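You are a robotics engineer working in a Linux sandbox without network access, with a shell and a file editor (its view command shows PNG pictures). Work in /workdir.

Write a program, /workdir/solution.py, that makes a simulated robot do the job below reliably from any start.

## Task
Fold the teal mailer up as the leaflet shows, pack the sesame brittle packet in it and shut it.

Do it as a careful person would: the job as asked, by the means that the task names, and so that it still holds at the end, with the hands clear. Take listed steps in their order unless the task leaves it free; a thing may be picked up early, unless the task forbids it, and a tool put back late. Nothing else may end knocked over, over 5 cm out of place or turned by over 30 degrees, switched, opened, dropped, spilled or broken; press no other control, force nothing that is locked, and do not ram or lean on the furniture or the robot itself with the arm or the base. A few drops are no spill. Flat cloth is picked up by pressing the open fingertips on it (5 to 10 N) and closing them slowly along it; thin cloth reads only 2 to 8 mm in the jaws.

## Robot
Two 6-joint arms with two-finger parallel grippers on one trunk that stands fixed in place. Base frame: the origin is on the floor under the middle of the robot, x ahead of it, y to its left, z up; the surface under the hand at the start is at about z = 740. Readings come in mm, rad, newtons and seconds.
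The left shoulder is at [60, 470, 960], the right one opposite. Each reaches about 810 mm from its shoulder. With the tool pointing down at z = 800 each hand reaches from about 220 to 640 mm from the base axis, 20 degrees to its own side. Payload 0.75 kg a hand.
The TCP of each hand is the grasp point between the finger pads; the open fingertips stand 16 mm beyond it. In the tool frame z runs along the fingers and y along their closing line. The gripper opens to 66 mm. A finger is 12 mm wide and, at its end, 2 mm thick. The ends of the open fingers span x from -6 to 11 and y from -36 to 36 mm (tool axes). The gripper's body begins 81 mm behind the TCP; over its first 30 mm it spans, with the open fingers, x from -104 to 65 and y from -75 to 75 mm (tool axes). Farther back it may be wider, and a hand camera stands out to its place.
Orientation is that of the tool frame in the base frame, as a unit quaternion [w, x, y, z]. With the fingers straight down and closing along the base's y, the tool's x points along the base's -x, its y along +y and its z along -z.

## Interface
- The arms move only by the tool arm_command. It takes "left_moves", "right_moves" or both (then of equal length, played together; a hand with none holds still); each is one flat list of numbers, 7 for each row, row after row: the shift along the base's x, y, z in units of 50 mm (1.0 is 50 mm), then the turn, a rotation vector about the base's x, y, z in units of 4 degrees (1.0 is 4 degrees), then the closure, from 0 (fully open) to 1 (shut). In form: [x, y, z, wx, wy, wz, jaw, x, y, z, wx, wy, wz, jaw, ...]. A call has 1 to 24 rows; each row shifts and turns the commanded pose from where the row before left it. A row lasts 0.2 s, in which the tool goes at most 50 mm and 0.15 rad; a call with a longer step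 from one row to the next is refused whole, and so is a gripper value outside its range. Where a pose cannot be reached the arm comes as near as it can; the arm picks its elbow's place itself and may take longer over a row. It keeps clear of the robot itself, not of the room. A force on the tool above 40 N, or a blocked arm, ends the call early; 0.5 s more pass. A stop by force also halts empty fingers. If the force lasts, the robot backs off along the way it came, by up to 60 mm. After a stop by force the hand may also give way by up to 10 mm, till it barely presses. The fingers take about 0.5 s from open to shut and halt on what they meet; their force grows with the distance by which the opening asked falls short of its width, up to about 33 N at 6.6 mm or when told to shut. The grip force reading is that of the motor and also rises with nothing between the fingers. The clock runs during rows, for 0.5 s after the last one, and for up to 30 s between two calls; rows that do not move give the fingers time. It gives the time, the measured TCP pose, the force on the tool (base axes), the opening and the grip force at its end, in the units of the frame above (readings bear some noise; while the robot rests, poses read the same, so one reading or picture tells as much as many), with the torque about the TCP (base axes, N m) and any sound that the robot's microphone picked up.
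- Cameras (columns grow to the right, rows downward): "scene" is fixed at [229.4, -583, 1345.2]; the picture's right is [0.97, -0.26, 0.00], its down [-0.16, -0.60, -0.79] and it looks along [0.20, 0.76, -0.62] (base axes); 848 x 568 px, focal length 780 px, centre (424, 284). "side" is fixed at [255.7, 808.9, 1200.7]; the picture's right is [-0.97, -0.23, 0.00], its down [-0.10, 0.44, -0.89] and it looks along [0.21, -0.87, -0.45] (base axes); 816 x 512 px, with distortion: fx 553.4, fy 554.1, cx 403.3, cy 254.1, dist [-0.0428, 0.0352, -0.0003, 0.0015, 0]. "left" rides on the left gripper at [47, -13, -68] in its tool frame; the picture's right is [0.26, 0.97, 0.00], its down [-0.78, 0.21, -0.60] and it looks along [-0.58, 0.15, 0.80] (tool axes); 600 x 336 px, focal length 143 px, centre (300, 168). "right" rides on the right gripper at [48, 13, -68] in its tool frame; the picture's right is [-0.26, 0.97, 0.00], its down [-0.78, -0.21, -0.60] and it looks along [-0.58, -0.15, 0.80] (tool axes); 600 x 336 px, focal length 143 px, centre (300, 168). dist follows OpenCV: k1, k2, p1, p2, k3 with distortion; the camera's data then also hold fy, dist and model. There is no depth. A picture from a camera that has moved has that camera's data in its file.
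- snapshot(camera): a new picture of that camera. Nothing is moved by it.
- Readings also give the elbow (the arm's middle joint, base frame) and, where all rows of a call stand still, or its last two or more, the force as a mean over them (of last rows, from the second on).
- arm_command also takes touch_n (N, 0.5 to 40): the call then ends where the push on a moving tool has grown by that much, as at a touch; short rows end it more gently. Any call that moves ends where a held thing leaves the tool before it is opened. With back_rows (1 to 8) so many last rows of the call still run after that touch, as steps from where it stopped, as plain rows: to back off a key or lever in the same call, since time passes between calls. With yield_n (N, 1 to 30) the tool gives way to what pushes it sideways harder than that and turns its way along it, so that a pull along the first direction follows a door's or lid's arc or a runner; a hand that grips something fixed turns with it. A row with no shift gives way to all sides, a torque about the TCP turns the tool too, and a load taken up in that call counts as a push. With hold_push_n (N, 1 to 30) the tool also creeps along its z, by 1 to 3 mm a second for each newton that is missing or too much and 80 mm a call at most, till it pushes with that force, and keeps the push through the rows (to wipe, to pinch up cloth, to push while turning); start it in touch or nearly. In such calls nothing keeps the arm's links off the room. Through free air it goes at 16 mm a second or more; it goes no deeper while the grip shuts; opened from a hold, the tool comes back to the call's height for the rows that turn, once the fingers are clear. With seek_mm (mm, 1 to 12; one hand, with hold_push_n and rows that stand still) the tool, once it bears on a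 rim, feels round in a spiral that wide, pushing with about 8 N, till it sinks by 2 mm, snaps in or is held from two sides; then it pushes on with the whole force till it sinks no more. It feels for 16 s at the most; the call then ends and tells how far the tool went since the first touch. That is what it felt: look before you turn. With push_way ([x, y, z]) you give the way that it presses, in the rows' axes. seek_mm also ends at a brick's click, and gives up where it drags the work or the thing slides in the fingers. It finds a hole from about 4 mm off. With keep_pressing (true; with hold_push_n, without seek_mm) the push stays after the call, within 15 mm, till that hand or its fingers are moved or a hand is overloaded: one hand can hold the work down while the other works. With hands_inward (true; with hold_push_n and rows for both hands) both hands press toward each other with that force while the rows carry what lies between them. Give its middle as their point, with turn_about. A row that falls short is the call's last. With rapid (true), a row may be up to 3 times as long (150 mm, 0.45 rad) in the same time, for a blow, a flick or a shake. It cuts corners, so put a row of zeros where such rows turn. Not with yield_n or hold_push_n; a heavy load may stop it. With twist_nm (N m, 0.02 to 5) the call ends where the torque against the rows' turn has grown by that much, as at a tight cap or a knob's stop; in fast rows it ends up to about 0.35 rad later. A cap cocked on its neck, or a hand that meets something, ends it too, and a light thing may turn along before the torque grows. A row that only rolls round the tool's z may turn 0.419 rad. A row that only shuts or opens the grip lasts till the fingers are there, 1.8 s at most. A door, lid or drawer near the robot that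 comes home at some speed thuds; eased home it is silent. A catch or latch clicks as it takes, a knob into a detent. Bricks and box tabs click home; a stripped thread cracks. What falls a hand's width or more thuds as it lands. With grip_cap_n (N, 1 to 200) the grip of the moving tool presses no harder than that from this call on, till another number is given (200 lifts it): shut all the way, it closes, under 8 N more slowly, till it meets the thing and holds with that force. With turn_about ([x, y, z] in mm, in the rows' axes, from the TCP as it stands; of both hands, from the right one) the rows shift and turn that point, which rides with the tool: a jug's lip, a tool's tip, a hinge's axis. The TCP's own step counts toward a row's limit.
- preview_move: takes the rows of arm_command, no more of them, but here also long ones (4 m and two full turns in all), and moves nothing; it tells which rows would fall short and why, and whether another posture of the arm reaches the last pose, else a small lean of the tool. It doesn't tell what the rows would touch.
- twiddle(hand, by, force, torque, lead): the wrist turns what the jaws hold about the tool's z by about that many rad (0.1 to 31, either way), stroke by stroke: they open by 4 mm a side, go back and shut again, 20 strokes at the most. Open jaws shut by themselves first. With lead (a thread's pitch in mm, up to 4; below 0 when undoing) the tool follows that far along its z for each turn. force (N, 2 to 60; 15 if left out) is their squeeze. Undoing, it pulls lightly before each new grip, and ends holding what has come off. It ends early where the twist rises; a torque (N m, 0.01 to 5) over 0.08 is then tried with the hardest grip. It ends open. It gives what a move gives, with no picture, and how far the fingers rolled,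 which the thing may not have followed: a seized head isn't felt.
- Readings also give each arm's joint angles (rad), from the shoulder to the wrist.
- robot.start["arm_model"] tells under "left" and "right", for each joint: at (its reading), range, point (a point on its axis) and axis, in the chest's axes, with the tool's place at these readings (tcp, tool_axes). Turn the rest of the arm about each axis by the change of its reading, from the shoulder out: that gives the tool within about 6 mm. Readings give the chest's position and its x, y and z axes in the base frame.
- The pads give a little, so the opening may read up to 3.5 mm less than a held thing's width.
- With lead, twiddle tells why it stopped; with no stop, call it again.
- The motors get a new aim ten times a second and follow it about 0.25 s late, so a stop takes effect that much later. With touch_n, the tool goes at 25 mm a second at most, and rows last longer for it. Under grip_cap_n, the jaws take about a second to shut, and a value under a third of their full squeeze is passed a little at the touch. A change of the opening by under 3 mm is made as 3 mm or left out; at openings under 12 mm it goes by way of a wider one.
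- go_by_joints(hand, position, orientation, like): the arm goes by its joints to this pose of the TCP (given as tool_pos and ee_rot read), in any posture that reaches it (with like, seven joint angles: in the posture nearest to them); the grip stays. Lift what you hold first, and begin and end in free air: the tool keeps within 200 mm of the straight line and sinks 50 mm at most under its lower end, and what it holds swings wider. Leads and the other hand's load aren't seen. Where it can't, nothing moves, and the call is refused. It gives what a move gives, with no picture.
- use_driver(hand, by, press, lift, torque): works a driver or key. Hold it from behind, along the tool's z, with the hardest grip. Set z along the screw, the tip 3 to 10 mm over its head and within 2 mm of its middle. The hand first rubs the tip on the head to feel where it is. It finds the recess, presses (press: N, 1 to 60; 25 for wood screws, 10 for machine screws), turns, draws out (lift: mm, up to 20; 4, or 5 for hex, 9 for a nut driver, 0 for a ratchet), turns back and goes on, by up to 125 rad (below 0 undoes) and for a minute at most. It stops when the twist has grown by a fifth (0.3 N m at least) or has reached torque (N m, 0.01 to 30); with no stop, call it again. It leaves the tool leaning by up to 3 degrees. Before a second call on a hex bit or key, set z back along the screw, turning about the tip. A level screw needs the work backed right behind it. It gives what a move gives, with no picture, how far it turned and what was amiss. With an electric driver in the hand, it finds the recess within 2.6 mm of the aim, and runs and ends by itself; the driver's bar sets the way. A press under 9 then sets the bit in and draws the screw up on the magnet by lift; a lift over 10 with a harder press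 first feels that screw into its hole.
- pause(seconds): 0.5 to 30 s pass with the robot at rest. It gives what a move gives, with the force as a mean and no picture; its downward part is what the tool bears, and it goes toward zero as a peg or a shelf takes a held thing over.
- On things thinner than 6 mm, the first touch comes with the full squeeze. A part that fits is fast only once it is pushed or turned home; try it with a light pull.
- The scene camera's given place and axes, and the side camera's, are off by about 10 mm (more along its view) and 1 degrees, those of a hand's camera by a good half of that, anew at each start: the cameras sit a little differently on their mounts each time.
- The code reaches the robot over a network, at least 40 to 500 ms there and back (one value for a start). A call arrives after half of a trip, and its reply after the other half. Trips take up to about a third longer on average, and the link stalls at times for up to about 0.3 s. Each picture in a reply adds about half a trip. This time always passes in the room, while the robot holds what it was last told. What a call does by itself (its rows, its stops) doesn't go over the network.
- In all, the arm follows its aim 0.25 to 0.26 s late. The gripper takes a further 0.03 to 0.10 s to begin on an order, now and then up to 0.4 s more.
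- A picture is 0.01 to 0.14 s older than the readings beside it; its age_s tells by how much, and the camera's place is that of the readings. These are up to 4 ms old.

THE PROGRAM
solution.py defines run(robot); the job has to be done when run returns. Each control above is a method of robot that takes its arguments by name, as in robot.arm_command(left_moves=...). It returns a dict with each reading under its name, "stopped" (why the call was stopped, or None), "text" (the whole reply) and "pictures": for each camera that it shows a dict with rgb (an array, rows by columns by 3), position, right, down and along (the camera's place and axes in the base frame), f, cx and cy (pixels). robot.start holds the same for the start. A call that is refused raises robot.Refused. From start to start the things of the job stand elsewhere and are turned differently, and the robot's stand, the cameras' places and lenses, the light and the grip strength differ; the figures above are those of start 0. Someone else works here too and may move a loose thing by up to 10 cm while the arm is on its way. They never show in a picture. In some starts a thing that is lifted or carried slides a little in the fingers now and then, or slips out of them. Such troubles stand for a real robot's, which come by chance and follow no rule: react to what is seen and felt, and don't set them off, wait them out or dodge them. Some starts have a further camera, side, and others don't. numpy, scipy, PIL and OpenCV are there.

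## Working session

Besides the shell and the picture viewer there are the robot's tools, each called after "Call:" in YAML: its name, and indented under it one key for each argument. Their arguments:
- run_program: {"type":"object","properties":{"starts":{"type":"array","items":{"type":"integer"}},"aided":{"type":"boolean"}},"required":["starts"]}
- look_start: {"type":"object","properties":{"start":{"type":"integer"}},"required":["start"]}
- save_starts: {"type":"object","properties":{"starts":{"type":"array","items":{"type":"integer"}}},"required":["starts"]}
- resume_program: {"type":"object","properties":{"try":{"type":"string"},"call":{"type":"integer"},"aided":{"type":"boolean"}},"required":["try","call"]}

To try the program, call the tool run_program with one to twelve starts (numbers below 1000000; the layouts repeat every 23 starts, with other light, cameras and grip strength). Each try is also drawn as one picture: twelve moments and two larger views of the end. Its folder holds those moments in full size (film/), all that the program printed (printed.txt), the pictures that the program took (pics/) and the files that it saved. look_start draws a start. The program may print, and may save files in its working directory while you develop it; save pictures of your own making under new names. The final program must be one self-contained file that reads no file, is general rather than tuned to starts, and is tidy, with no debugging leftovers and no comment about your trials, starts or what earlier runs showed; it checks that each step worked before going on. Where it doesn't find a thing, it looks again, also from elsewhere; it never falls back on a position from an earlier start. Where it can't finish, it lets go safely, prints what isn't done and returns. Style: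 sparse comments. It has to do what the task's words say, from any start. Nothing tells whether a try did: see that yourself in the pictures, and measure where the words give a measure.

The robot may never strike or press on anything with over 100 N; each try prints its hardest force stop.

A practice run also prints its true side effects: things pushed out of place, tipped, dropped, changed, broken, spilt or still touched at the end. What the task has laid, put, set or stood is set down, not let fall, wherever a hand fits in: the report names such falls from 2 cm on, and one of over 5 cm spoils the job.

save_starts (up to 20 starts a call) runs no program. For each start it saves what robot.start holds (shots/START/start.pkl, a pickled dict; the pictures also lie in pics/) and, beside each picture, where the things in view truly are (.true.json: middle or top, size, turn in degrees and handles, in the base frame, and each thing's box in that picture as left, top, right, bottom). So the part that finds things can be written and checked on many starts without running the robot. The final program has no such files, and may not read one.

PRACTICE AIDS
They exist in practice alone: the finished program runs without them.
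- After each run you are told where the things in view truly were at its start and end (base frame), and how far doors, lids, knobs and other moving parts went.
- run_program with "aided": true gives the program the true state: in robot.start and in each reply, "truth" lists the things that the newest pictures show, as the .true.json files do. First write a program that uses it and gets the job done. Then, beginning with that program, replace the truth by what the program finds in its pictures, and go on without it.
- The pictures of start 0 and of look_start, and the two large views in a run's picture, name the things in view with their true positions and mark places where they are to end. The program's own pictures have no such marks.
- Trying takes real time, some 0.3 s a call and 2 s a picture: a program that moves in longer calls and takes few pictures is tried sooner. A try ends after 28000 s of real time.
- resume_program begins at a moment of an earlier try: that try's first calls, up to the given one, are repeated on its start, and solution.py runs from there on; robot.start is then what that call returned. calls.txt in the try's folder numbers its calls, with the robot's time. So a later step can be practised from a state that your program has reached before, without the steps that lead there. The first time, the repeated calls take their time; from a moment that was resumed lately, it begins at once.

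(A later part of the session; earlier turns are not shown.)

```bash
cd /workdir && cat steps.py
```

```text
from sight import *

UPRIGHT = 96
MIDDLE = np.array([0, 45.0, 0])


def laid(pose, points):
    """Where points of a thing lie when it has this pose on the table."""
    return np.asarray(points, float) @ about_z(pose[2]).T + [*pose[:2], TABLE]


def between(start, goal, count, share=1.0):
    """Poses on the way from one to another, turning about the blank's middle."""
    first, last, spin = laid(start, MIDDLE), laid(goal, MIDDLE), wrap(goal[2] - start[2])
    return [np.r_[(first + k * (last - first) - about_z(start[2] + k * spin) @ MIDDLE)[:2], start[2] + k * spin]
            for k in np.linspace(0, share, count)]


class Hinge:
    """A crease, seen from the place on it where a finger works: points by angle and radius."""

    def __init__(self, point, out, up=(0, 0, 1), camera=0, aside=(0, 0)):
        self.point, self.out, self.up, self.aside = (np.array(v, float) for v in (point, out, up, aside))
        self.camera = camera

    def along(self, angle):
        c, s = cos_sin(angle)
        return c * self.out + s * self.up

    def at(self, angle, radius):
        return self.point + radius * self.along(angle)

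    def lean(self, lean):
        """A number leans the hand outward from the hinge; a tuple gives its axes in full."""
        return (*self.out[:2] * lean + self.aside, self.camera) if np.isscalar(lean) else lean

    def force(self, angle, inward, around):
        return -inward * self.along(angle) + around * self.along(angle + 90)


class Watcher(Rig):
    """Keeps track of the mailer through all cameras."""

    def __init__(self, robot):
        super().__init__(robot)
        self.belief, self.cameras = Belief(self.hands), list(robot.start["pictures"])
        for hand in self.hands:
            hand.mount = find_mount(hand, View(hand.name, robot.start["pictures"][hand.name]))
        self.doubts = {}

    @property
    def pose(self):
        return self.belief.x[:3].copy()

    def angle(self, hinge):
        return self.belief.x[self.belief.index(hinge)]

    def off(self, pose):
        """How far the mailer lies from a pose, a degree counting as 2.5 mm."""
        return max(np.linalg.norm(self.pose[:2] - pose[:2]), 2.5 * abs(wrap(self.pose[2] - pose[2])))

    def expect(self, angles, spread=7):
        """Hinges should now stand at these angles; the next inspection finds out whether they do."""
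        for hinge, angle in angles.items():
            self.doubts.setdefault(hinge, self.angle(hinge))
            self.belief.expect(hinge, angle, spread)

    def views(self, cameras):
        views = []
        for name in cameras:
            views.append(View(name, self.robot.snapshot(camera=name)["pictures"][name]))
            if name in HANDS:
                views[-1].joints = self.belief.hands[name].joints
                self.belief.forget_play(self.belief.hands[name])
            self.belief.aim(views[-1], self.belief.x)
        return views

    def look(self, hand):
        """Set a hand right by its own picture of the mailer."""
        self.belief.loosen(0.7, 1)
        fit = self.belief.refine(self.views([hand.name]), self.belief.x)
        self.note("look", hand, fit)
        if fit.share < 0.5:
            raise Trouble("the mailer is not where it was")
        self.belief.adopt(fit)

    def inspect(self, reach=(120, 120), spin=45):
        """Find the mailer and the hinges in doubt in all cameras, searching where they are not as expected."""
        belief, views = self.belief, self.views(self.cameras)
        belief.loosen(3, 2)
        fit = belief.refine(views, belief.x)
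        if fit.share < 0.68:
            belief.loosen(15)
            belief.x = belief.search(views, belief.search(views, belief.x, reach, spin, 14), (15, 15), 9, 5)
            fit = max(fit, belief.refine(views, belief.refine(views, belief.x).x), key=lambda f: f.score)
        hinges = sorted(self.doubts, key=belief.index)
        if not all(belief.confirms(fit, hinge) for hinge in hinges):
            self.note("doubt " + str([h for h in hinges if not belief.confirms(fit, h)]), None, fit)
            first = fit
            for guess in ({}, self.doubts):
                belief.adopt(first)
                for hinge in hinges:
                    belief.expect(hinge, guess.get(hinge, self.angle(hinge)), 6)
                belief.loosen(1.5)
                for hinge in hinges:
                    belief.sweep(views, belief.x.copy(), hinge)
                other = belief.refine(views, belief.x)
                fit = other if other.score > max(fit.score, first.score + 4) else fit
        self.note("inspect", None, fit)
        if fit.share < 0.5:
            raise Trouble("the mailer cannot be made out")
        belief.adopt(fit)
        self.doubts = {}
        for view in views:
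            belief.aim(view, belief.x)
        return views


class Folder(Watcher):
    """The moves of the hands on the mailer; points and axes are in the mailer's frame."""

    HOME = {"left": (330, 270, 990), "right": (330, -230, 990)}

    def way(self, vector):
        return about_z(self.pose[2]) @ np.asarray(vector, float)

    def place(self, point):
        return laid(self.pose, point)

    def local(self, hand):
        return about_z(-self.pose[2]) @ (hand.at() - self.place((0, 0, 0)))

    def axes(self, lean_u, lean_v, camera):
        return self.way(tool_axes(lean_u, lean_v, camera))

    def go(self, hand, *way, **options):
        """Move through waypoints (tip, axes, jaw, push) given in the mailer's frame."""
        def world(point=None, axes=None, jaw=None, push=None):
            return (None if point is None else self.place(point), None if axes is None else self.axes(*axes),
                    jaw, None if push is None else self.way(push))
        return self.move(hand, *[world(*w) for w in way], **options)

    def enter(self, hand, point, axes, jaw, tip, height=130, via=(0, 0), clear=14):
        """Travel to a place high over a point and come down to just above it."""
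        hand.tip, point = tip, np.array(point, float)
        high, pose = np.array([point[0] + via[0], point[1] + via[1], height]), self.pose
        low = np.array([high[0], high[1], min(height, point[2] + clear + 25)])
        self.play({hand: hand.swing(self.place(high), self.axes(*axes), jaw)})
        self.look(hand)
        if self.off(pose) > 20:
            raise Trouble("the mailer has moved")
        self.go(hand, (low, axes), (point + [0, 0, clear],), step=25, learn=True)
        self.look(hand)

    def leave(self, hand, height=130, via=(0, 0)):
        here = self.local(hand)
        self.go(hand, (here + [0, 0, 4], None, None, (0, 0, 0)), (here + [*via, 25],),
                ((here[0] + via[0], here[1] + via[1], height),), step=30, learn=True)

    def home(self, *hands):
        for hand in hands:
            hand.tip = TIP
        self.play({h: h.swing(np.array(self.HOME[h.name]), tool_axes(0, 0, 180), 0) for h in hands}, learn=True)

    def hold(self, hand, point, axes, force=15, **entry):
        self.enter(hand, (*point, 3), axes, 1, TIP, **entry)
        self.go(hand, ((*point, 6),), step=6)
        self.press(hand, force)
        self.note("hold", hand)

    def arc(self, hand, hinge, *stations, step=15, **options):
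        """Carry the fingertip round a hinge through stations (angle, radius, lean, force inward, force around)."""
        rows = [np.r_[a, r, hinge.lean(lean), inward, around] for a, r, lean, inward, around in stations]
        rows = rows[:1] + [a + (b - a) * k for a, b in zip(rows, rows[1:])
                           for k in np.linspace(0, 1, int(abs(b[0] - a[0]) / 10) + 2)[1:]]
        return self.go(hand, *[(hinge.at(a, r), lean, None, hinge.force(a, inward, around))
                               for a, r, *lean, inward, around in rows], step=step, **options)

    def find_edge(self, hand, hinge, length, lean, inward, opening=66):
        """Land the open hand's outer finger outside a panel and slide it against the edge; gives its radius."""
        side = np.sign(tool_axes(0, 0, hinge.camera)[:, 1] @ hinge.out)
        outside = hinge.at(0, length + 11)
        self.enter(hand, outside, hinge.lean(lean), 1 - opening / 66, TIP + side * JAW * opening / 66)
        self.go(hand, (outside + [0, 0, 5],), step=6)
        self.skim(hand, rows=10)
        hinge.point[2] = self.local(hand)[2]
        self.note("landed", hand)
        self.skim(hand, (self.place(hinge.at(0, length - 5)), None, None, self.way(hinge.force(0, 3, -3))), rows=3)
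        self.note("edge", hand)
        r = (self.local(hand) - hinge.point) @ hinge.out
        hinge.point[:2] = (self.local(hand) - r * hinge.out)[:2]
        self.bear(hand, hand.at(), self.way(hinge.force(0, inward, -2.5)))
        return r

    def peel(self, hand, hinge, length, angle, inward=11, around=2):
        """Raise a flat panel's edge by friction till its crease gives."""
        r = self.find_edge(hand, hinge, length, 20, inward)
        self.arc(hand, hinge, (4, r, 20, inward, 0.6), (14, r, 20, inward, around), (angle, r, 20, inward, around), step=12)
        self.note("peel", hand)
        self.arc(hand, hinge, (angle * 0.7, r, 20, inward / 2, 0), (angle * 0.45, r, 20, 0, 0),
                 (angle * 0.25, r + 4, 20, 0, 0), (angle * 0.25, r + 18, 20, 0, 0), step=12)
        self.note("peeled", hand)
        return r

    def slip_under(self, hand, hinge, edge, lean, overlap=7):
        self.go(hand, (hinge.at(0, edge + 14) + [0, 0, 8], hinge.lean(lean)), (hinge.at(0, edge + 10) + [0, 0, 2.5],),
                step=8)
        self.go(hand, (hinge.at(0, edge - overlap) + [0, 0, 2.5],), step=5)
        self.note("under", hand)

    def crease_front(self):
        """Lift the blank by its lid, with the front wall held down, so that lid and front wall stay a little raised."""
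        left, right = self.hands
        self.hold(right, (0, -66), (22, -28, 200), 13)
        lid = Hinge((-5, 107, 0), (0, 1, 0), camera=180, aside=(-10, 0))
        r = self.peel(left, lid, 153.3, 38) + 161
        front = Hinge(lid.point - [0, 161, 0], (0, 1, 0), camera=180, aside=(-10, 0))
        self.slip_under(left, front, r, 28)
        self.arc(left, front, (5, r - 14, 28, 0, 1.2), (40, r - 24, 28, 0, 1.2), (75, r - 36, 28, 0, 1.2), step=20)
        self.note("swept", left)
        self.arc(left, front, (70, r - 30, 28, 0, 0), (45, r - 18, 28, 0, 0), step=20)
        self.leave(right, height=110, via=(0, -20))
        self.arc(left, front, (40, r - 18, 28, 0, 0), (5, r - 16, 28, 0, 0), (4, r + 22, 28, 0, 0), step=20)
        self.leave(left, height=100)
        self.go(right, ((60, -140, 120),))
        self.expect({"front": 25, "lid": 7}, 5)

    def raise_front(self):
        left, right = self.hands
        self.hold(left, (-10, -12), (-30, 35, -130), 15, height=80)
        hinge = Hinge((35, -54, 0), (0, -1, 0), camera=180, aside=(22, 0))
        r = self.find_edge(right, hinge, 46, 24, 4, opening=33)
        self.arc(right, hinge, (10, r, 24, 5, 3), (30, min(r + 3, 45), 24, 5, 7), (55, 41, 24, 1, 8), (90, 42, 24, 0, 8),
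                 (115, 44, 24, 2, 8), (133, 42, 24, 3, 9))
        self.robot.pause(seconds=10)
        self.note("front over", right)
        self.arc(right, hinge, (128, 42, 24, 0, 0), (75, 45, 24, 0, 0), (65, 80, 24, 0, 0))
        self.leave(left, height=80, via=(-15, 25))
        self.go(right, ((120, -90, 110),))
        self.expect({"front": 82})

    def hold_flap(self):
        self.hold(self.right, (133, -30), (31, -36, -140), 13, height=80, via=(15, -15))

    def raise_back(self):
        left, right = self.hands
        self.hold_flap()
        hinge, r = Hinge((-15, 54, 0), (0, 1, 0), camera=180, aside=(-10, 0)), 203
        self.enter(left, hinge.at(0, r + 14), hinge.lean(32), 0, TIP + JAW * np.sign(tool_axes(0, 0, 180)[1, 1]))
        self.slip_under(left, hinge, r, 32)
        self.arc(left, hinge, (10, r - 10, 32, 0, 1.8), (60, r - 14, 32, 0, 1.8), (140, r - 16, 32, 0, 1.8), step=20)
        self.note("back 140", left)
        self.arc(left, hinge, (130, r - 16, 32, 0, 0), (66, r - 14, 32, 0, 0), (58, r + 22, 32, 0, 0), (48, r + 22, 32, 0, 0), step=20)
        self.note("back free", left)

    def come_behind(self):
        self.hold_flap()
        hinge = Hinge((-15, 54, 0), (0, 1, 0), camera=180, aside=(-10, 0))
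        self.enter(self.left, hinge.at(30, 240), hinge.lean(44), 1, TIP, height=170)

    def overfold_back(self):
        left, right = self.hands
        hinge, left.tip = Hinge((-15, 54, 0), (0, 1, 0), camera=180, aside=(-10, 0)), TIP
        self.go(left, (hinge.at(46, 215), hinge.lean(44), 1), (hinge.at(50, 178),))
        self.arc(left, hinge, (60, 178, 44, 0, 0), (90, 175, 44, 0, 1.5), (120, 150, 44, 0, 2))
        self.note("back 120", left)
        self.arc(left, hinge, (126, 130, 44, 1, 2.5), (134, 90, 44, 2, 4), (138, 62, 44, 3, 7), (141, 43, 44, 4, 10), step=8)
        self.note("back 141", left)
        self.arc(left, hinge, (145, 43, 44, 5, 15), (149, 43, 44, 7, 16), step=8)
        self.note("back 149", left)
        self.expect({"back": 149, "lid": 10, "left back ear": -31, "right back ear": -31})
        self.leave(right, height=110, via=(25, -20))
        self.note("alone", left)
        lid = Hinge((35, 8, 28 - 22), (0, -1, 0), camera=180, aside=(15, 0))
        self.enter(right, lid.at(19, 178), lid.lean(8), 1, TIP, height=140)
        self.arc(right, lid, (19, 178, 8, 0, 0), (24, 156, 8, 2, 2), (50, 152, 8, 1, 2.3), (88, 150, 8, 0, 2.3))
        self.note("lid back", right)
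        self.robot.pause(seconds=5)
        self.arc(right, lid, (80, 150, 8, 0, 0), (45, 160, 8, 0, 0), (45, 195, 8, 0, 0))
        self.go(right, ((150, -90, 120),))
        self.note("lid free", left)
        self.expect({"back": 155, "lid": -32, "left back ear": -58, "right back ear": -58})
        self.belief.loosen(4)
        self.hold_flap()
        self.arc(left, hinge, (140, 45, 44, 0, 0), (120, 75, 44, 0, 0), (100, 130, 44, 0, 0), (80, 180, 44, 0, 0), (55, 195, 44, 0, 0), (55, 250, 44, 0, 0), step=10)
        self.note("back rest", left)
        self.expect({"back": 88, "lid": -28, "left back ear": -34, "right back ear": -34})
        self.leave(right, height=110, via=(25, -20))
        self.go(left, ((-40, 200, 260),))
        self.home(left)

    def wall(self, name, height):
        """Where the front or back wall stands at a height, along the box's width."""
        return (54 + height / np.tan(np.radians(self.angle(name)))) * (1 if name == "back" else -1)

    def side_of(self, hand):
        return 1 if hand is self.right else -1

    def pinch_front(self, hand, off_middle, lean):
        """Take the front wall between the fingers; once the wings are folded, only its middle is free."""
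        s, height, via = self.side_of(hand), 37, -4
        if self.angle(hand.name + " wing") > 40:
            off_middle, lean, height, via = -8, 10, 29, -25
        self.enter(hand, (off_middle * s, self.wall("front", height), height), (lean * s, 0, -90 - 90 * s), 0.4, TIP,
< truncated lines 305-330 >
... camera in way]
        self.enter(hand, hinge.at(*way[0][:2]), way[0][2], 1, TIP, height=110, via=(25 * s, 0))
        self.arc(hand, hinge, *way, step=12)
        self.robot.pause(seconds=4)
        self.note("ear over", hand)
        lean = way[-2][2]
        self.go(hand, *[(hinge.at(a, r) + [0, 0, z], lean, None, (0, 0, 0))
                        for a, r, z in ((128, 40, 0), (105, 44, 3), (88, 50, 14), (85, 54, 40))], step=12)
        self.go(hand, ((130 * s, -20, 110),))
        self.note("ear free", hand)
        self.expect({f"{hand.name} {name} ear": 88})
        self.belief.expect("back", self.angle("back") - 3 * back, 4)

    def seat_ear(self, hand):
        """Press the back ear down onto the bottom, which draws the back wall upright."""
        s = self.side_of(hand)
        point = np.array([82 * s, 18, 38])
        self.enter(hand, point, (8 * s, -20, -90), 0.4, TIP, height=120, clear=32, via=(0, -15))
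        self.go(hand, (point,), (None, None, 1), (), (), step=8)
        self.go(hand, (point - [0, 8, 5], None, None, (0, -5, -5)), step=3)
        self.note("seated", hand)
        self.go(hand, (self.local(hand), None, None, (0, 0, 0)), (None, None, 0.5), (), (point + [0, -12, 45],), ((140 * s, -10, 110),))
        self.belief.expect("back", 88, 3)

    def raise_side(self, hand):
        s = self.side_of(hand)
        foot = Hinge((85.9 * s, -8, 0), (s, 0, 0), camera=-90, aside=(0, 2))
        top = Hinge((82.5 * s, -8, 54), (s, 0, 0), camera=-90, aside=(0, -10))
        r = self.find_edge(hand, foot, 116, 20, 11, opening=40)
        bend = Hinge(foot.at(0, 54), foot.out, camera=foot.camera, aside=foot.aside)
        r -= 54
        self.arc(hand, bend, (5, r, 20, 11, 0.6), (18, r, 20, 11, 1.5), (30, r, 20, 10, 2.5), (50, r - 1, 20, 6, 4),
                 (68, r - 2, 20, 4, 5), step=6)
        self.note("side 68", hand)
        self.arc(hand, bend, (62, r - 2, 20, 3, 2), (40, r + 1, 20, 0, 0), (25, r + 18, 20, 0, 0), step=8)
        self.note("side released", hand)
        self.slip_under(hand, foot, r + 48, 28, 10)
        self.arc(hand, foot, (10, 94, 28, 1, 2), (24, 85, 28, 1, 3), (45, 82, 20, 1, 2.5), step=10)
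        self.note("side 45", hand)
        self.arc(hand, foot, (85, 88, 15, 0, 2.5))
        self.note("side 85", hand)
        self.arc(hand, top, (100, 40, 15, 0, 4), (150, 40, 15, 0, 5.5))
        self.note("top 150", hand)
        self.arc(hand, top, (135, 40, 15, 0, 0), (90, 42, 15, 0, 0), (30, 48, 15, 0, 0), (10, 70, 15, 0, 0))
        self.note("side free", hand)
        self.go(hand, (top.at(10, 70) + [0, 0, 60],))
        self.expect({hand.name + " outer": 50, hand.name + " top": 28, hand.name + " inner": 15})

    def lock_side(self, hand):
        """Roll the inner wall over with one finger while the other holds the outer wall to the ears, and pinch."""
        s = self.side_of(hand)
        top = Hinge((82 * s, -6, 54), (s, 0, 0), camera=-90, aside=(0, -15))
        hand.tip, way = TIP, []
        for angle, radius, lean, around, outer in ((15, 75, 15, 0, None), (50, 45, 15, 2, None), (90, 38, 15, 3, None), (130, 36, 17, 4, None),
                                                   (163, 35, 20, 5, None), (166, 42, 20, 5, 85), (200, 40, 14, 6, 85),
                                                   (220, 42, 9, 5, 86), (240, 43, 4, 2, 86), (250, 42, 2, 0, 86)):
            inner, (c, sin) = top.at(angle, radius), cos_sin(lean)
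            opening = (outer - s * inner[0]) / c if outer else 64
            way.append((inner + opening / 2 * np.array([s * c, 0, -sin]), top.lean(lean), 1 - opening / 66,
                        top.force(angle, 0, around) - top.out * (4 if outer else 0)))
        self.go(hand, (way[0][0] + [0, 0, 55], *way[0][1:]), way[0])
        self.go(hand, *way[1:5], step=12)
        self.note("roll 163", hand)
        self.go(hand, way[5], (), step=5)
        self.note("roll 166", hand)
        self.go(hand, *way[6:8], step=5)
        self.note("roll 220", hand)
        self.go(hand, *way[8:], step=4)
        self.note("roll 255", hand)
        self.go(hand, *[(((86 - max(opening, 8) / 2) * s, -6, z), None, 1 - opening / 66, (-2 * s, 0, 0))
                        for opening, z in ((20, 18), (15, 21), (10, 25), (0, 29))], (), step=3)
        self.note(f"pinched {hand.opening}", hand)
        self.bear(hand, hand.at(), DOWN * 10)
        self.go(hand, (), (), grip_cap_n=11)
        self.note(f"capped {hand.opening}", hand)
        self.go(hand, (self.local(hand) - [0, 0, 8], None, None, DOWN * 18), step=3)
        self.note(f"wiped {hand.opening}", hand)
        self.go(hand, (self.local(hand), None, 0.8, (0, 0, 0)), (None, None, 0.6), (), ((90 * s, -20, 100),), grip_cap_n=200)
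        self.note("side done", hand)
        for hinge, angle in (("outer", 89.5), ("top", 81.5), ("inner", 98), ("front ear", 90), ("back ear", 90)):
            self.belief.expect(f"{hand.name} {hinge}", angle, 1.5)

    def hold_lid(self, hand):
        """Pinch the lid through its tuck flap, stand it upright and press the box down by it."""
        s = self.side_of(hand)
        lid = Hinge((32 * s, 54, 54.3), (0, 1, 0), camera=-90 - 90 * s, aside=(28 * s, 0))
        rest = 90 + self.angle("lid")
        upright = max(rest, 86)
        self.enter(hand, lid.at(rest, 153), lid.lean(-8), 0, TIP, height=230, clear=18)
        self.go(hand, (lid.at(rest, 135),), step=12)
        self.arc(hand, lid, (rest, 135, -8, 0, 0), (upright + 8 * (rest < upright), 132, 90 - upright, 0, 0))
        self.go(hand, (lid.at(upright, 125), None, 0.6), (lid.at(upright, 86),), (None, None, 1), (), (), step=10)
        self.note("lid pinched", hand)
        self.press(hand, 14)
        depth = self.local(hand)[2] - 54.3
        self.arc(hand, lid, (upright, depth, 90 - upright, 14, 0), (UPRIGHT, depth, 90 - UPRIGHT, 14, 2), step=6)
        self.note("lid held", hand)
        self.belief.expect("lid", UPRIGHT - 90, 4)
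        self.belief.loosen(3)

    def release_lid(self, hand):
        here = self.local(hand)
        self.go(hand, (here, None, None, (0, 0, 0)), (here + [0, 8, 0], None, 0.3), (), (here + [0, 14, 85],),
                (here + [90 * self.side_of(hand), 0, 95],), step=15, learn=True)
        self.belief.expect("lid", -4, 6)
        self.belief.loosen(3)

    def fold_wing(self, hand):
        """Lead the wing round with the front finger, then pinch it to the lid against the rear one."""
        s, (c, sin) = self.side_of(hand), cos_sin(UPRIGHT)
        wing = Hinge((74.5 * s, 54 + 70 * c, 54.3 + 70 * sin), (s, 0, 0), (0, -sin, c))
        axes, way = (33 * s, 90 - UPRIGHT, 90 - 90 * s), []
        for angle, radius, around, opening in ((-48, 38, 0, 30), (-15, 28, 1, 30), (20, 27, 3, 45), (55, 30, 5, 55), (90, 32, 7, 55),
                                               (110, 33, 5, 36), (125, 34, 2, 29), (140, 36, 0, 23), (152, 38, 0, 17)):
            way.append((wing.at(angle, radius) - wing.up * opening / 2, axes, 1 - opening / 66, wing.force(angle, 0, around)))
        self.enter(hand, way[0][0], axes, way[0][2], TIP * [0, 1, 1], height=190, clear=32)
        self.go(hand, way[0], step=12)
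        self.go(hand, *way[1:], step=8)
        self.note(f"wing over {hand.opening}", hand)
        self.robot.pause(seconds=4)
        self.go(hand, *[(wing.at(angle, 35) - wing.up * opening / 2, None, 1 - opening / 66, (0, 0, 0))
                        for angle, opening in ((135, 34), (110, 50), (80, 55), (60, 55))], step=10)
        self.go(hand, (self.local(hand) + [60 * s, 0, 60],))
        self.note("wing free", hand)
        self.expect({hand.name + " wing": 92})

    def tilt_lid(self, hand, angle):
        s, here = self.side_of(hand), self.local(hand)
        lid, depth = Hinge((32 * s, 54, 54.3), (0, 1, 0), camera=-90 - 90 * s, aside=(28 * s, 0)), here[2] - 54.3
        self.arc(hand, lid, (UPRIGHT, depth, 90 - UPRIGHT, 14, 0), (angle, depth, 90 - angle, 14, 0), step=6)
        self.belief.expect("lid", angle - 92, 4)
        self.belief.loosen(3)

    def crease_tuck(self, hand, angle):
        """Slide the pinch up to the tuck flap and keep that upright while the lid is laid back."""
        s = self.side_of(hand)
        lid = Hinge((25 * s, 54, 54.3), (0, 1, 0), camera=-90 - 90 * s, aside=(20 * s, 0))

        def grip(angle, lean, depth=16):
            return lid.at(angle, 104.6) + depth * lid.along(90 - lean), lid.lean(lean)
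        self.go(hand, (self.local(hand), None, None, (0, 0, 0)), (None, None, 0.65), (), grip(angle, 90 - angle), (None, None, 1), (), ())
        self.note("tuck pinched", hand)
        for angle, lean in ((65, 5), (50, -10), (35, -20), (20, -24), (10, -24)):
            self.go(hand, (*grip(angle, lean), None, lid.force(angle, 0, -3)), step=8)
            self.note(f"tuck {angle}", hand)
        self.robot.pause(seconds=3)
        self.go(hand, (*grip(25, -22), None, (0, 0, 0)), grip(45, -18), (None, None, 0.2), (), grip(45, -18, 75), step=10)
        self.note("tuck free", hand)
        self.go(hand, ((150 * s, 60, 200),))
        self.expect({"lid": -45, "tuck": 57})

    def raise_lid(self):
        """Push the lid forward from behind, then stand the fingertips against the back wall."""
        hand, rest = self.left, 90 + self.angle("lid")
        lid = Hinge((0, 56, 54.3), (0, 1, 0), camera=180)
        self.enter(hand, lid.at(rest, 82) + [0, 32, -12], lid.lean(54), 1, TIP, height=150, clear=0, via=(0, 35))
        self.arc(hand, lid, (rest - 12, 86, 54, 0, 0), (rest, 82, 54, 0, 1.5), (105, 84, 54, 0, 3.5))
        self.note("lid forward", hand)
        self.robot.pause(seconds=4)
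        self.arc(hand, lid, (103, 84, 54, 0, 0), (68, 75, 54, 0, 0))
        self.go(hand, ((0, 90, 50),))
        self.note("lid free", hand)
        self.expect({"lid": -4, "tuck": self.angle("tuck") - 3})

    def back_up(self):
        """Stand the left fingertips against the back wall."""
        hand, axes = self.left, (0, 54, 180)
        if np.linalg.norm(self.local(hand) - (0, 90, 50)) > 30:
            self.enter(hand, (0, 90, 50), axes, 1, TIP, height=150, clear=0, via=(0, 60))
        self.go(hand, ((0, 70, 42), axes), ((0, 52, 42),), step=5)
        self.note("backed", self.left)

    def shut(self):
        """Lead the lid down by its tuck flap, squeeze that under between both fingers and press the lid home."""
        hand, lean = self.right, -20
        lid = Hinge((0, 54, 54.3), (0, 1, 0), camera=180)
        across = lid.along(-lean)

        def station(angle, tuck, slack, inward=0, around=0, above=0):
            front = lid.at(angle, 104.6) + 28 * lid.along(angle + tuck) + (1.4 + above) * lid.along(angle + tuck - 90)
            normal = lid.along(angle - 90)
            opening = max((1.4 - (front - lid.point) @ normal) / (across @ normal) + slack, 46 if slack > 5 else 0)
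            return front + across * opening / 2, None, 1 - opening / 66, lid.force(angle + 15, inward, around)
        first = station(90 + self.angle("lid"), self.angle("tuck"), 15, above=10)
        self.enter(hand, first[0], lid.lean(lean), first[2], TIP, height=225, clear=10, via=(0, -25))
        rest, tuck = 90 + self.angle("lid"), self.angle("tuck")
        for point in ((rest, tuck, 15), (100, tuck + 6, 15, 1, 1.5), (115, 75, 15, 3, 2), (130, 85, 8, 6, 2.5), (143, 90, 0, 6, 3),
                      (145, 114, -1, 8, 3), (152, 114, -1, 8, 3.5), (160, 112, -1, 8, 4)):
            self.go(hand, station(*point), step=5, learn=True)
            self.note(f"shut {point[:2]} {hand.opening} {station(*point)[0]}", hand)
        rear = self.local(hand) + across * hand.opening / 2
        for point, lean, opening, force in ((rear, -8, 50, 4), ((-12, 79), -8, 60, 4), ((-12, 66), -8, 60, 7), ((-12, 55), -8, 60, 10)):
            self.go(hand, ((0, *point[-2:]) - lid.along(-lean) * opening / 2, lid.lean(lean), 1 - opening / 66, DOWN * force), step=5)
            self.note(f"down", hand)
        self.robot.pause(seconds=10)
        self.note("pressed", hand)
        self.go(hand, (self.local(hand), None, None, (0, 0, 0)), (self.local(hand) + [0, -20, 80],), step=10)
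        self.note("left", hand)
        self.go(self.left, ((0, 80, 50),), ((0, 130, 130),))
        self.robot.pause(seconds=10)
        self.belief.loosen(4)
        self.expect({"lid": 91, "tuck": 88}, 3)

    def slide(self, hand, goal):
        """Slide the box to a pose by the wall that the hand pinches."""
        point, axes = self.local(hand) + [0, 0, 2], about_z(-self.pose[2]) @ hand.aim()[1]
        poses = between(self.pose, goal, 7)
        self.move(hand, *[(laid(pose, point), about_z(pose[2]) @ axes, None, (0, 0, 0)) for pose in poses], step=12)
        self.belief.x[:3] = goal
        self.belief.loosen(6)
        self.note("slid", hand)

    def carry(self, goal):
        hand = self.right
        self.pinch_front(hand, 15, 20)
        self.slide(hand, goal)
        self.unclamp(hand)

    def drag(self, goal, near_edge):
        """Slide the flat blank to a pose under two fingertips; they creep on it, so they go a quarter farther."""
        poses = between(self.pose, goal, 6, 1.25)
        tracks = np.array([laid(pose, self.belief.blank.inner_dots) for pose in poses])[..., :2]
        middles = np.array([laid(pose, MIDDLE) for pose in poses])[:, None, :2]
        for hand in self.hands:
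            aside = ((middles - tracks)[..., 1] * self.side_of(hand)).min(0)
            far = np.linalg.norm(tracks - hand.arm.points[0, :2], axis=2).max(0)
            merit = (np.minimum(aside, 125) - 0.4 * np.abs(tracks[..., 0] - max(390, near_edge + 70)).max(0)
                     - 0.3 * np.maximum(far - 620, 0) - 5 * np.maximum(near_edge + 25 - tracks[..., 0], 0).max(0))
            best = merit.argmax()
            lean = unit(hand.arm.points[0, :2] - tracks[:, best].mean(0)) * np.interp(far[best], (400, 600, 800), (0, 18, 36))
            lean = about_z(-self.pose[2]) @ [lean[0], lean[1] - 10 * self.side_of(hand), 0]
            spot = self.belief.blank.inner_dots[best]
            self.enter(hand, spot + [0, 0, 3], (*lean[:2], 180 - self.pose[2]), 1, TIP, height=80)
            self.go(hand, (spot + [0, 0, 7],), step=6)
        for hand in self.hands:
            self.press(hand, 7)
        poses, paths = between(self.pose, goal, int(self.off(goal) / 8) + 4, 1.25), {}
        for hand in self.hands:
            track = np.array([laid(pose, self.local(hand)) for pose in poses])
            pulls = [3.5 * unit(d + 1e-6) + DOWN * 7 for d in np.diff(track, axis=0)]
            paths[hand] = hand.line([(p, None, None, f) for p, f in zip(track, pulls[:1] + pulls)], 50)
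        self.play(paths)
        self.belief.x[:3] = goal
        self.belief.loosen(10)
        self.note("dragged", hand)
        self.play({h: h.line([(h.at(), None, None, DOWN * 4), (h.at() - DOWN * 8, None, None, (0, 0, 0)), (h.at() - DOWN * 150,)], 20)
                   for h in self.hands})
```

```bash
cd /workdir && cat job.py dev.py; cat lg
```

```text
from functools import partial

from steps import *

PACKET = np.array([(u, v, 0) for u in (-52, -26, 0, 26, 52) for v in (-24, 24)])


class Job(Folder):
    """Decides from what has been seen which step comes next, and where the mailer and the packet have to lie for it."""

    def __init__(self, robot):
        super().__init__(robot)
        self.corner = self.packet = self.holding = None
        self.locked, self.packed, self.tries = set(), False, {}

    def other(self, hand):
        return self.left if hand is self.right else self.right

    def station(self, name):
        """Poses that both arms work well in, on the table and clear of what stands on the next one."""
        x, y = self.corner
        return np.array({"flat": (max(378, x + 75), min(max(50, y + 190), y + 350), -38),
                         "sides": (max(388, x + 68), min(max(40, y + 215), 105), -90),
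                         "lid": (max(368, x + 62), max(5, y + 140), -90),
                         "shut": (max(375, x + 70), max(-15, y + 120), -15)}[name], float)

    def let_go(self):
        holding, self.holding = self.holding, None
        if holding:
            (self.unclamp if holding[1] == "wall" else self.release_lid)(holding[0])

    def hold_wall(self, hand):
        if self.holding != (hand, "wall"):
            self.let_go()
            self.clamp(hand)
            self.holding = (hand, "wall")

    def hold_by_lid(self, hand):
        if self.holding != (hand, "lid"):
            if self.angle("lid") < -15:
                self.hold_wall(self.other(hand))
            else:
                self.let_go()
            self.hold_lid(hand)
            self.let_go()
            self.holding = (hand, "lid")

    def bring_to(self, name):
        goal = self.station(name)
        for _ in range(9):
            if self.off(goal) < (14 if self.angle("front") < 60 else 20):
                return
            self.let_go()
            if self.angle("front") < 60:
                self.drag(self.next_drag(goal), self.corner[0])
            else:
                self.carry(goal)
            self.inspect()
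        raise Trouble("the mailer does not stay where it is put")

    def next_drag(self, goal):
        """Far turns are made in parts, and only where the blank has room to swing."""
        here, there, spin = laid(self.pose, MIDDLE), laid(goal, MIDDLE), wrap(goal[2] - self.pose[2])
        far = np.linalg.norm(there - here)
        spin = np.clip(spin, *np.array([-1, 1]) * np.interp(far, (25, 80), (45, 8)))
        middle, yaw = here + (there - here) * min(1, 110 / (far + 1e-9)), self.pose[2] + spin
        return np.r_[(middle - about_z(yaw) @ MIDDLE)[:2], yaw]

    def room(self, packet):
        """How far a packet would lie from all that the folding sweeps over."""
        flat, sides, corners = self.station("flat"), self.station("sides"), laid(packet, PACKET)
        swept = [laid(flat, MIDDLE), laid(flat, (0, 0, 0)), laid(sides, (0, 0, 0))]
        room = np.linalg.norm(corners[:, None] - swept, axis=2).min() - 222
        blank = np.concatenate([laid(pose, self.belief.blank.rim[::4]) for pose in between(self.pose, [*flat[:2], self.pose[2]], 4)])
        return min(room, np.linalg.norm(corners[:, None] - blank, axis=2).min() - 12)

    def parking_place(self):
        x, y = self.corner
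        places = []
        for place in np.mgrid[x + 50:min(x + 420, 625):10, max(y - 30, -250):0:10, -135:1:45].reshape(3, -1).T:
            corners, hand = laid(place, PACKET), laid(place, [(65, 0, 0), (-65, 0, 0), (0, 75, 0), (0, -75, 0)])
            room = min(self.room(place), corners[:, 0].min() - x - 10, hand[:, 1].min() - y + 78)
            places.append((min(room, 22) - 0.02 * np.hypot(place[0] - 490, place[1] + 200) - 0.3 * max(y - place[1], 0), tuple(place)))
        for _, place in sorted(places, reverse=True):
            if max(self.ease(place, flip, lean) for flip in (0, 180) for lean in (-12, 0, 12)) > 3:
                return np.array(place)
        raise Trouble("there is no place for the packet")

    def grip(self, pose, flip, lean, height):
        """Tip and axes of the hand over a packet; it leans along the packet, toward its camera's side."""
        return np.array([*pose[:2], TABLE + height]), about_z(pose[2] + flip) @ tool_axes(lean, 0, 0)

    def ease(self, pose, flip, lean):
        grips = [self.grip(pose, flip, lean, height) for height in (13, 115)]
        return min(self.right.arm.ease(tip - R @ TIP, R) for tip, R in grips)

    def see_packet(self, cameras, near, reach, least=0.45, top=TABLE + 26):
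        """The packet's pose, with the yaw nearest to that of the pose where it is looked for."""
        pose = find_packet(self.views(cameras), near, reach, least, top)
        self.note(f"packet seen {pose}")
        return None if pose is None else np.r_[pose[:2], near[2] + wrap(2 * (pose[2] - near[2])) / 2]

    def seek_packet(self):
        hand, (x, y) = self.right, self.corner
        hand.tip = TIP
        for spot, lean in (((330, -200, 990), -8), ((430, y + 90, 930), -20), ((400, y + 230, 950), -20)):
            self.play({hand: hand.swing(np.array(spot), tool_axes(lean, -8, 180), 0)})
            self.packet = self.see_packet(self.cameras, (440, y + 200, 0), (250, 340), 0.36)
            if self.packet is not None:
                return
        raise Trouble("the packet is nowhere to be seen")

    def take_packet(self, goal):
        """Grip the packet in a way that also suits the goal; gives the hand's lean and the goal as the hand will lie there."""
        hand = self.right
        if self.packet is None:
            self.seek_packet()
        hand.tip = TIP
        for _ in range(4):
            aim, leans = self.packet, (0, 6, -6, 12, -12, 20, -20)
            here, there = ({(flip, lean): self.ease(pose, flip, lean) for flip in (0, 180) for lean in leans} for pose in (aim, goal))
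            _, flip, last, lean = max((min(here[a, lean], there[b, lean], 10) - 0.2 * abs(lean) - 0.015 * abs(wrap(aim[2] + a - goal[2] - b)), a, b, lean)
                                      for a, lean in here for b in (0, 180))
            self.play({hand: hand.swing(*self.grip(aim, flip, lean, 115), 0)})
            self.packet = self.see_packet(["right"], aim, (110, 110))
            if self.packet is None:
                self.seek_packet()
            elif np.abs(self.packet - aim).max() < 25:
                self.move(hand, self.grip(self.packet, flip, lean, 52), learn=True)
                closer = self.see_packet(["right"], self.packet, (12, 12))
                if closer is not None:
                    break
                self.move(hand, self.grip(self.packet, flip, lean, 115))
        else:
            raise Trouble("the packet is not where it was seen")
        self.packet = None
        self.move(hand, self.grip(closer, flip, lean, 36), self.grip(closer, flip, lean, 13), step=8)
        self.move(hand, (None, None, 1), *[()] * 6, grip_cap_n=14)
        if not 42 < hand.opening < 52:
            raise Trouble("the packet is not in the fingers")
        self.carrying = True
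        self.move(hand, self.grip(closer, flip, lean, 30), step=10)
        return partial(self.grip, flip=last, lean=lean)

    def lead_packet(self, tip, R):
        """Carry the packet low and level, rolling the wrist the way round that its joint allows."""
        hand = self.right
        here, axes = hand.aim()
        goal = hand.arm.posture(tip - R @ TIP, R)
        if goal is None:
            raise Trouble("the packet's place is out of reach")
        spin = np.degrees(rotvec(R @ axes.T)[2])
        roll = np.degrees(goal[5] - hand.q[5] - (goal[0] - hand.q[0]) * hand.arm.axes[0, 2] / hand.arm.axes[5, 2]) * hand.arm.axes[5, 2]
        spin += 360 * round((roll - spin) / 360)
        self.move(hand, *[(here + (tip - here) * k, about_z(spin * k) @ axes) for k in np.linspace(0, 1, 5)[1:-1]], (tip, R))

    def put_packet(self, grip, goal, floor):
        hand = self.right
        self.move(hand, grip(goal, height=floor + 19), step=8)
        self.press(hand, 4)
        self.carrying = False
        self.note(f"packet down {hand.opening}", hand)
        self.move(hand, (None, None, 0.15, (0, 0, 0)), (), (), grip(goal, height=70), (*grip(goal, height=115), 0), grip_cap_n=200)
        self.packet = self.see_packet(["right"], goal, (40, 40), top=TABLE + floor + 26)

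    def park_packet(self):
        place = self.parking_place()
        grip = self.take_packet(place)
        self.lead_packet(*grip(place, height=30))
        self.put_packet(grip, place, 0)

    def pack(self):
        hand = self.right
        self.let_go()
        self.home(self.left)
        grip = self.take_packet(self.pose)
        beside = np.r_[self.place((160, -6, 0))[:2], self.pose[2]]
        self.lead_packet(*grip(beside, height=30))
        pose = self.pose
        self.look(self.left)
        if self.off(pose) > 15:
            self.put_packet(grip, beside, 0)
            return
        inside = np.r_[self.place((0, -3, 0))[:2], self.pose[2]]
        self.move(hand, grip(beside, height=80), grip(inside, height=80), grip(inside, height=45), learn=True)
        self.put_packet(grip, inside, 2.7)
        self.packed = self.packet is not None and np.abs(self.packet - inside).max() < 24
        self.go(hand, ((30, -90, 130),))

    def raise_walls(self):
        if self.angle("back") < 35:
            self.raise_back()
        else:
            self.come_behind()
        self.overfold_back()

    def tuck_ear(self, hand, name):
        self.hold_wall(self.other(hand))
        self.fold_ear(hand, name)

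    def close_side(self, hand):
        self.hold_wall(self.other(hand))
        if self.angle(hand.name + " outer") < 30:
            if self.angle("back") < 86:
                self.seat_ear(hand)
            self.raise_side(hand)
            return
        clicks = self.clicks
        self.lock_side(hand)
        if self.clicks > clicks:
            self.locked.add(hand.name)

    def turn_wing(self, hand):
        self.hold_by_lid(self.other(hand))
        self.fold_wing(hand)

    def fold_tuck(self):
        self.hold_by_lid(self.left)
        self.tilt_lid(self.left, 80)
        self.clamp(self.right)
        self.holding = (self.right, "wall")
        self.crease_tuck(self.left, 80)
        self.let_go()

    def close_lid(self):
        if self.angle("lid") < -15:
            self.hold_wall(self.right)
            self.raise_lid()
            self.let_go()
            return
        self.let_go()
        self.back_up()
        self.shut()

    def steps(self):
        """The leaflet's steps as (what is wanted, whether it is so, where it is done, how)."""
        angle, left, right = self.angle, self.left, self.right
        parked = angle("front") > 14 or self.packet is not None and self.room(self.packet) > 0
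        steps = [("the packet out of the way", parked, None, self.park_packet),
                 ("the front wall creased", angle("front") > 14, "flat", self.crease_front),
                 ("the front wall up", angle("front") > 70, "flat", self.raise_front),
                 ("the back wall up", angle("back") > 70, "flat", self.raise_walls)]
        steps += [(f"the {hand.name} {name} ear in", angle(f"{hand.name} {name} ear") > 72, "sides", partial(self.tuck_ear, hand, name))
                  for hand in (right, left) for name in ("front", "back")]
        steps += [(f"the {hand.name} side wall locked", hand.name in self.locked, "sides", partial(self.close_side, hand))
                  for hand in (left, right)]
        steps += [(f"the {hand.name} lid wing folded", angle(hand.name + " wing") > 78, "lid", partial(self.turn_wing, hand))
                  for hand in (left, right)]
        return steps + [("the tuck flap folded", angle("tuck") > 40, "lid", self.fold_tuck),
                        ("the packet inside", self.packed, "lid", self.pack),
                        ("the lid shut", angle("lid") > 86, "shut", self.close_lid)]

    def back_off(self):
        """Let go of everything and take both hands up and away."""
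        self.holding, self.carrying = None, False
        for hand in self.hands:
            for move in (lambda: self.move(hand, (None, None, min(hand.jaw, 0.6) if hand.opening < 30 else 0, (0, 0, 0)), (), grip_cap_n=200),
                         lambda: self.anchor(hand),
                         lambda: self.move(hand, (np.r_[hand.at()[:2] + 0.1 * (hand.arm.points[0, :2] - hand.at()[:2]), max(hand.at()[2], 950)],))):
                try:
                    move()
                except (Trouble, self.robot.Refused):
                    pass
        self.home(*self.hands)

    def survey(self):
        for hand in self.hands:
            self.anchor(hand)
        self.home(*self.hands)
        self.corner = find_corner(self.inspect((190, 230), 180), self.pose)
        self.seek_packet()

    def work(self):
        """Do the first step that is not done, again and again; gives what is left undone."""
        troubled = False
        while True:
            try:
                if troubled:
                    self.back_off()
                    self.inspect()
                troubled, what = False, "the mailer found"
                if self.corner is None:
                    self.survey()
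                left = [step for step in self.steps() if not step[1]]
                if not left:
                    return []
                what, _, station, how = left[0]
                if self.tries.get(what, 0) >= 5:
                    return [step[0] for step in left]
                self.begin(what)
                self.tries[what] = self.tries.get(what, 0) + 1
                if station:
                    self.bring_to(station)
                how()
                self.inspect()
            except (Trouble, self.robot.Refused) as trouble:
                self.note(f"TROUBLE {trouble}")
                troubled, self.tries[None] = True, self.tries.get(None, 0) + 1
                if self.tries[None] > self.patience:
                    return [step[0] for step in self.steps() if not step[1]] if self.corner is not None else ["the mailer found"]
import sys,os,pickle,time,traceback; sys.path.insert(0,'/workdir')
from job import *
import job as jobmod
np.set_printoptions(precision=1,suppress=True,linewidth=200)
TRUE={'front wall':'front','back wall':'back','lid':'lid','tuck flap':'tuck',**{f'{w} {a}':f'{w} {b}' for w in HANDS for a,b in {'front ear':'front ear','back ear':'back ear','outer wall':'outer','wall top':'top','inner wall':'inner','lid wing':'wing'}.items()}}
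AB={v:(v[0].upper() if v!='lid' else v) if ' ' not in v else ''.join(w[0] for w in v.split()[1:])+'-+'[v[0]=='r'] for v in TRUE.values()}
class Spy:
    def __init__(s,r,d): s.r=r; s.d=d; s.start=r.start; s.Refused=r.Refused
    def __getattr__(s,k):
        def f(*a,**kw):
            r=getattr(s.r,k)(*a,**kw); s.d.calls+=1; s.d.upd(r)
            ex=[l for l in r.get('text','').split('\n') if l and not l.startswith(('left_','right_','time','chest','left joints','right joints'))]
            if ex and k!='snapshot': s.d.P('  >',s.d.calls,ex)
            return r
        return f
class Stop(Exception): pass
class Dev(Job):
    patience=3; until=None; shown={}
    def __init__(s,robot,resume=None):
        s.fake=type(robot).__name__=='Fake'; log=open('log.txt','w'); s.calls=0; s.truth={}; s.upd(robot.start)
        if resume:
            import glob; run,call=resume
            s.__dict__.update(pickle.load(open(glob.glob(f'/workdir/runs/{run}*/ck{call:03d}.pkl')[0],'rb'))); s.belief.blank=Blank()
            if s.fake: robot.restore(s)
        else: Job.__init__(s,robot)
        s.log=log; s.robot=Spy(robot,s); s.recs=[]; s.t0=time.process_time()
        if s.fake: robot.job=s
    def upd(s,r):
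        for t in r.get('truth',[]): s.truth[t['name'].replace('teal mailer ','')]=t
    def P(s,*a): print(*a,file=s.log,flush=True)
    def true_pose(s):
        m=s.truth.get('teal mailer'); return np.array([*m['centre'][:2],m['yaw']],float) if m else np.zeros(3)
    def angles(s): return {TRUE[k]:v['now'] for k,v in s.truth.items() if k in TRUE and 'now' in v}
    def note(s,tag,hand=None,fit=None):
        A=s.angles(); ch={k:v for k,v in A.items() if abs(v-s.shown.get(k,0))>1.9}; s.shown={**s.shown,**ch}; t=s.truth.get('teal mailer',{}).get('tilt')
        o=[s.calls,tag,' '.join(f'{AB[k]}={v:.0f}' for k,v in ch.items()),*(['tilt',t] if t else [])]
        if fit is not None:
            e=fit.x[:3]-s.true_pose(); e[2]=wrap(e[2])
            o+=[hand.name[0] if hand else '',f'{fit.share:.2f}/{fit.expected.sum():.0f}','@',*fit.x[:3].round().astype(int),'err',*e.round().astype(int),' '.join(f'!{AB[k]}{fit.x[s.belief.index(k)]:.0f}' for k,v in A.items() if abs(fit.x[s.belief.index(k)]-v)>4)]
        elif hand: o+=[s.local(hand),'F',s.net(hand),'max',*[int(np.linalg.norm(h.force)) for h in s.hands]]
        s.P(*o)
    def net(s,h): return (about_z(-s.pose[2])@h.force).round().astype(int)
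    def views(s,cameras):
        V=Job.views(s,cameras)
        s.recs.append(dict(call=s.calls,cams=list(cameras),x=s.belief.x.copy(),cov=s.belief.cov.astype('f8'),doubts=dict(s.doubts),joints={h.name:h.joints for h in s.hands},mounts={h.name:h.mount for h in s.hands},pose=s.true_pose(),angle=s.angles(),stage=[f.name for f in traceback.extract_stack() if 'job.py' in f.filename or 'steps.py' in f.filename]))
        pickle.dump(s.recs,open('recs.pkl','wb')); return V
    def begin(s,what):
        s.P('==',s.calls,what,'try',s.tries.get(what,0),f'cpu {time.process_time()-s.t0:.0f}',s.corner if len(s.tries)<2 else '')
        if not s.fake:
            b=s.belief.blank; s.belief.blank=None
            pickle.dump({k:v for k,v in s.__dict__.items() if k not in('robot','log','fake','recs')},open(f'ck{s.calls:03d}.pkl','wb')); s.belief.blank=b
        if s.until and s.until in what or s.tries.get(what,0)>=s.most: raise Stop
    most=3
    def go_on(s,until=None):
        s.until=until
        try: s.P('LEFT',s.work())
        except Stop: s.P('STOP')
        s.P('END',s.calls,s.true_pose(),{AB[k]:round(v) for k,v in s.angles().items()},s.truth.get('sesame brittle packet',{}).get('centre'))
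class Dry(Dev):
    def press(s,hand,force): s.move(hand,(hand.aim()[0]-[0,0,3],))
    def skim(s,hand,*way,rows=0): s.move(hand,*way,(hand.aim()[0]-[0,0,5],) if not way else ())
    def look(s,hand): pass
    def inspect(s,*a): s.doubts={}
    def survey(s):
        s.belief.x[:3]=s.true_pose(); s.home(*s.hands); s.corner=np.array(s.robot.r.corner,float); p=s.truth['sesame brittle packet']; s.packet=np.r_[p['centre'][:2],p['yaw']]
    def see_packet(s,cameras,near,*a,**k): return np.array(near,float)
    def lock_side(s,h): Job.lock_side(s,h); s.clicks+=1
    def note(s,tag,*a):
        if 'TROUBLE' in tag: print(tag,[f'{x.name}:{x.lineno}' for x in traceback.extract_tb(sys.exc_info()[2])][1:-1]); raise Stop
def Make(robot,resume=None): return (Dry if type(robot).__name__=='Fake' else Dev)(robot,resume)
#!/bin/bash
R=$(ls -d /workdir/runs/* | tail -1); cut -c1-${1:-230} $R/log.txt
```

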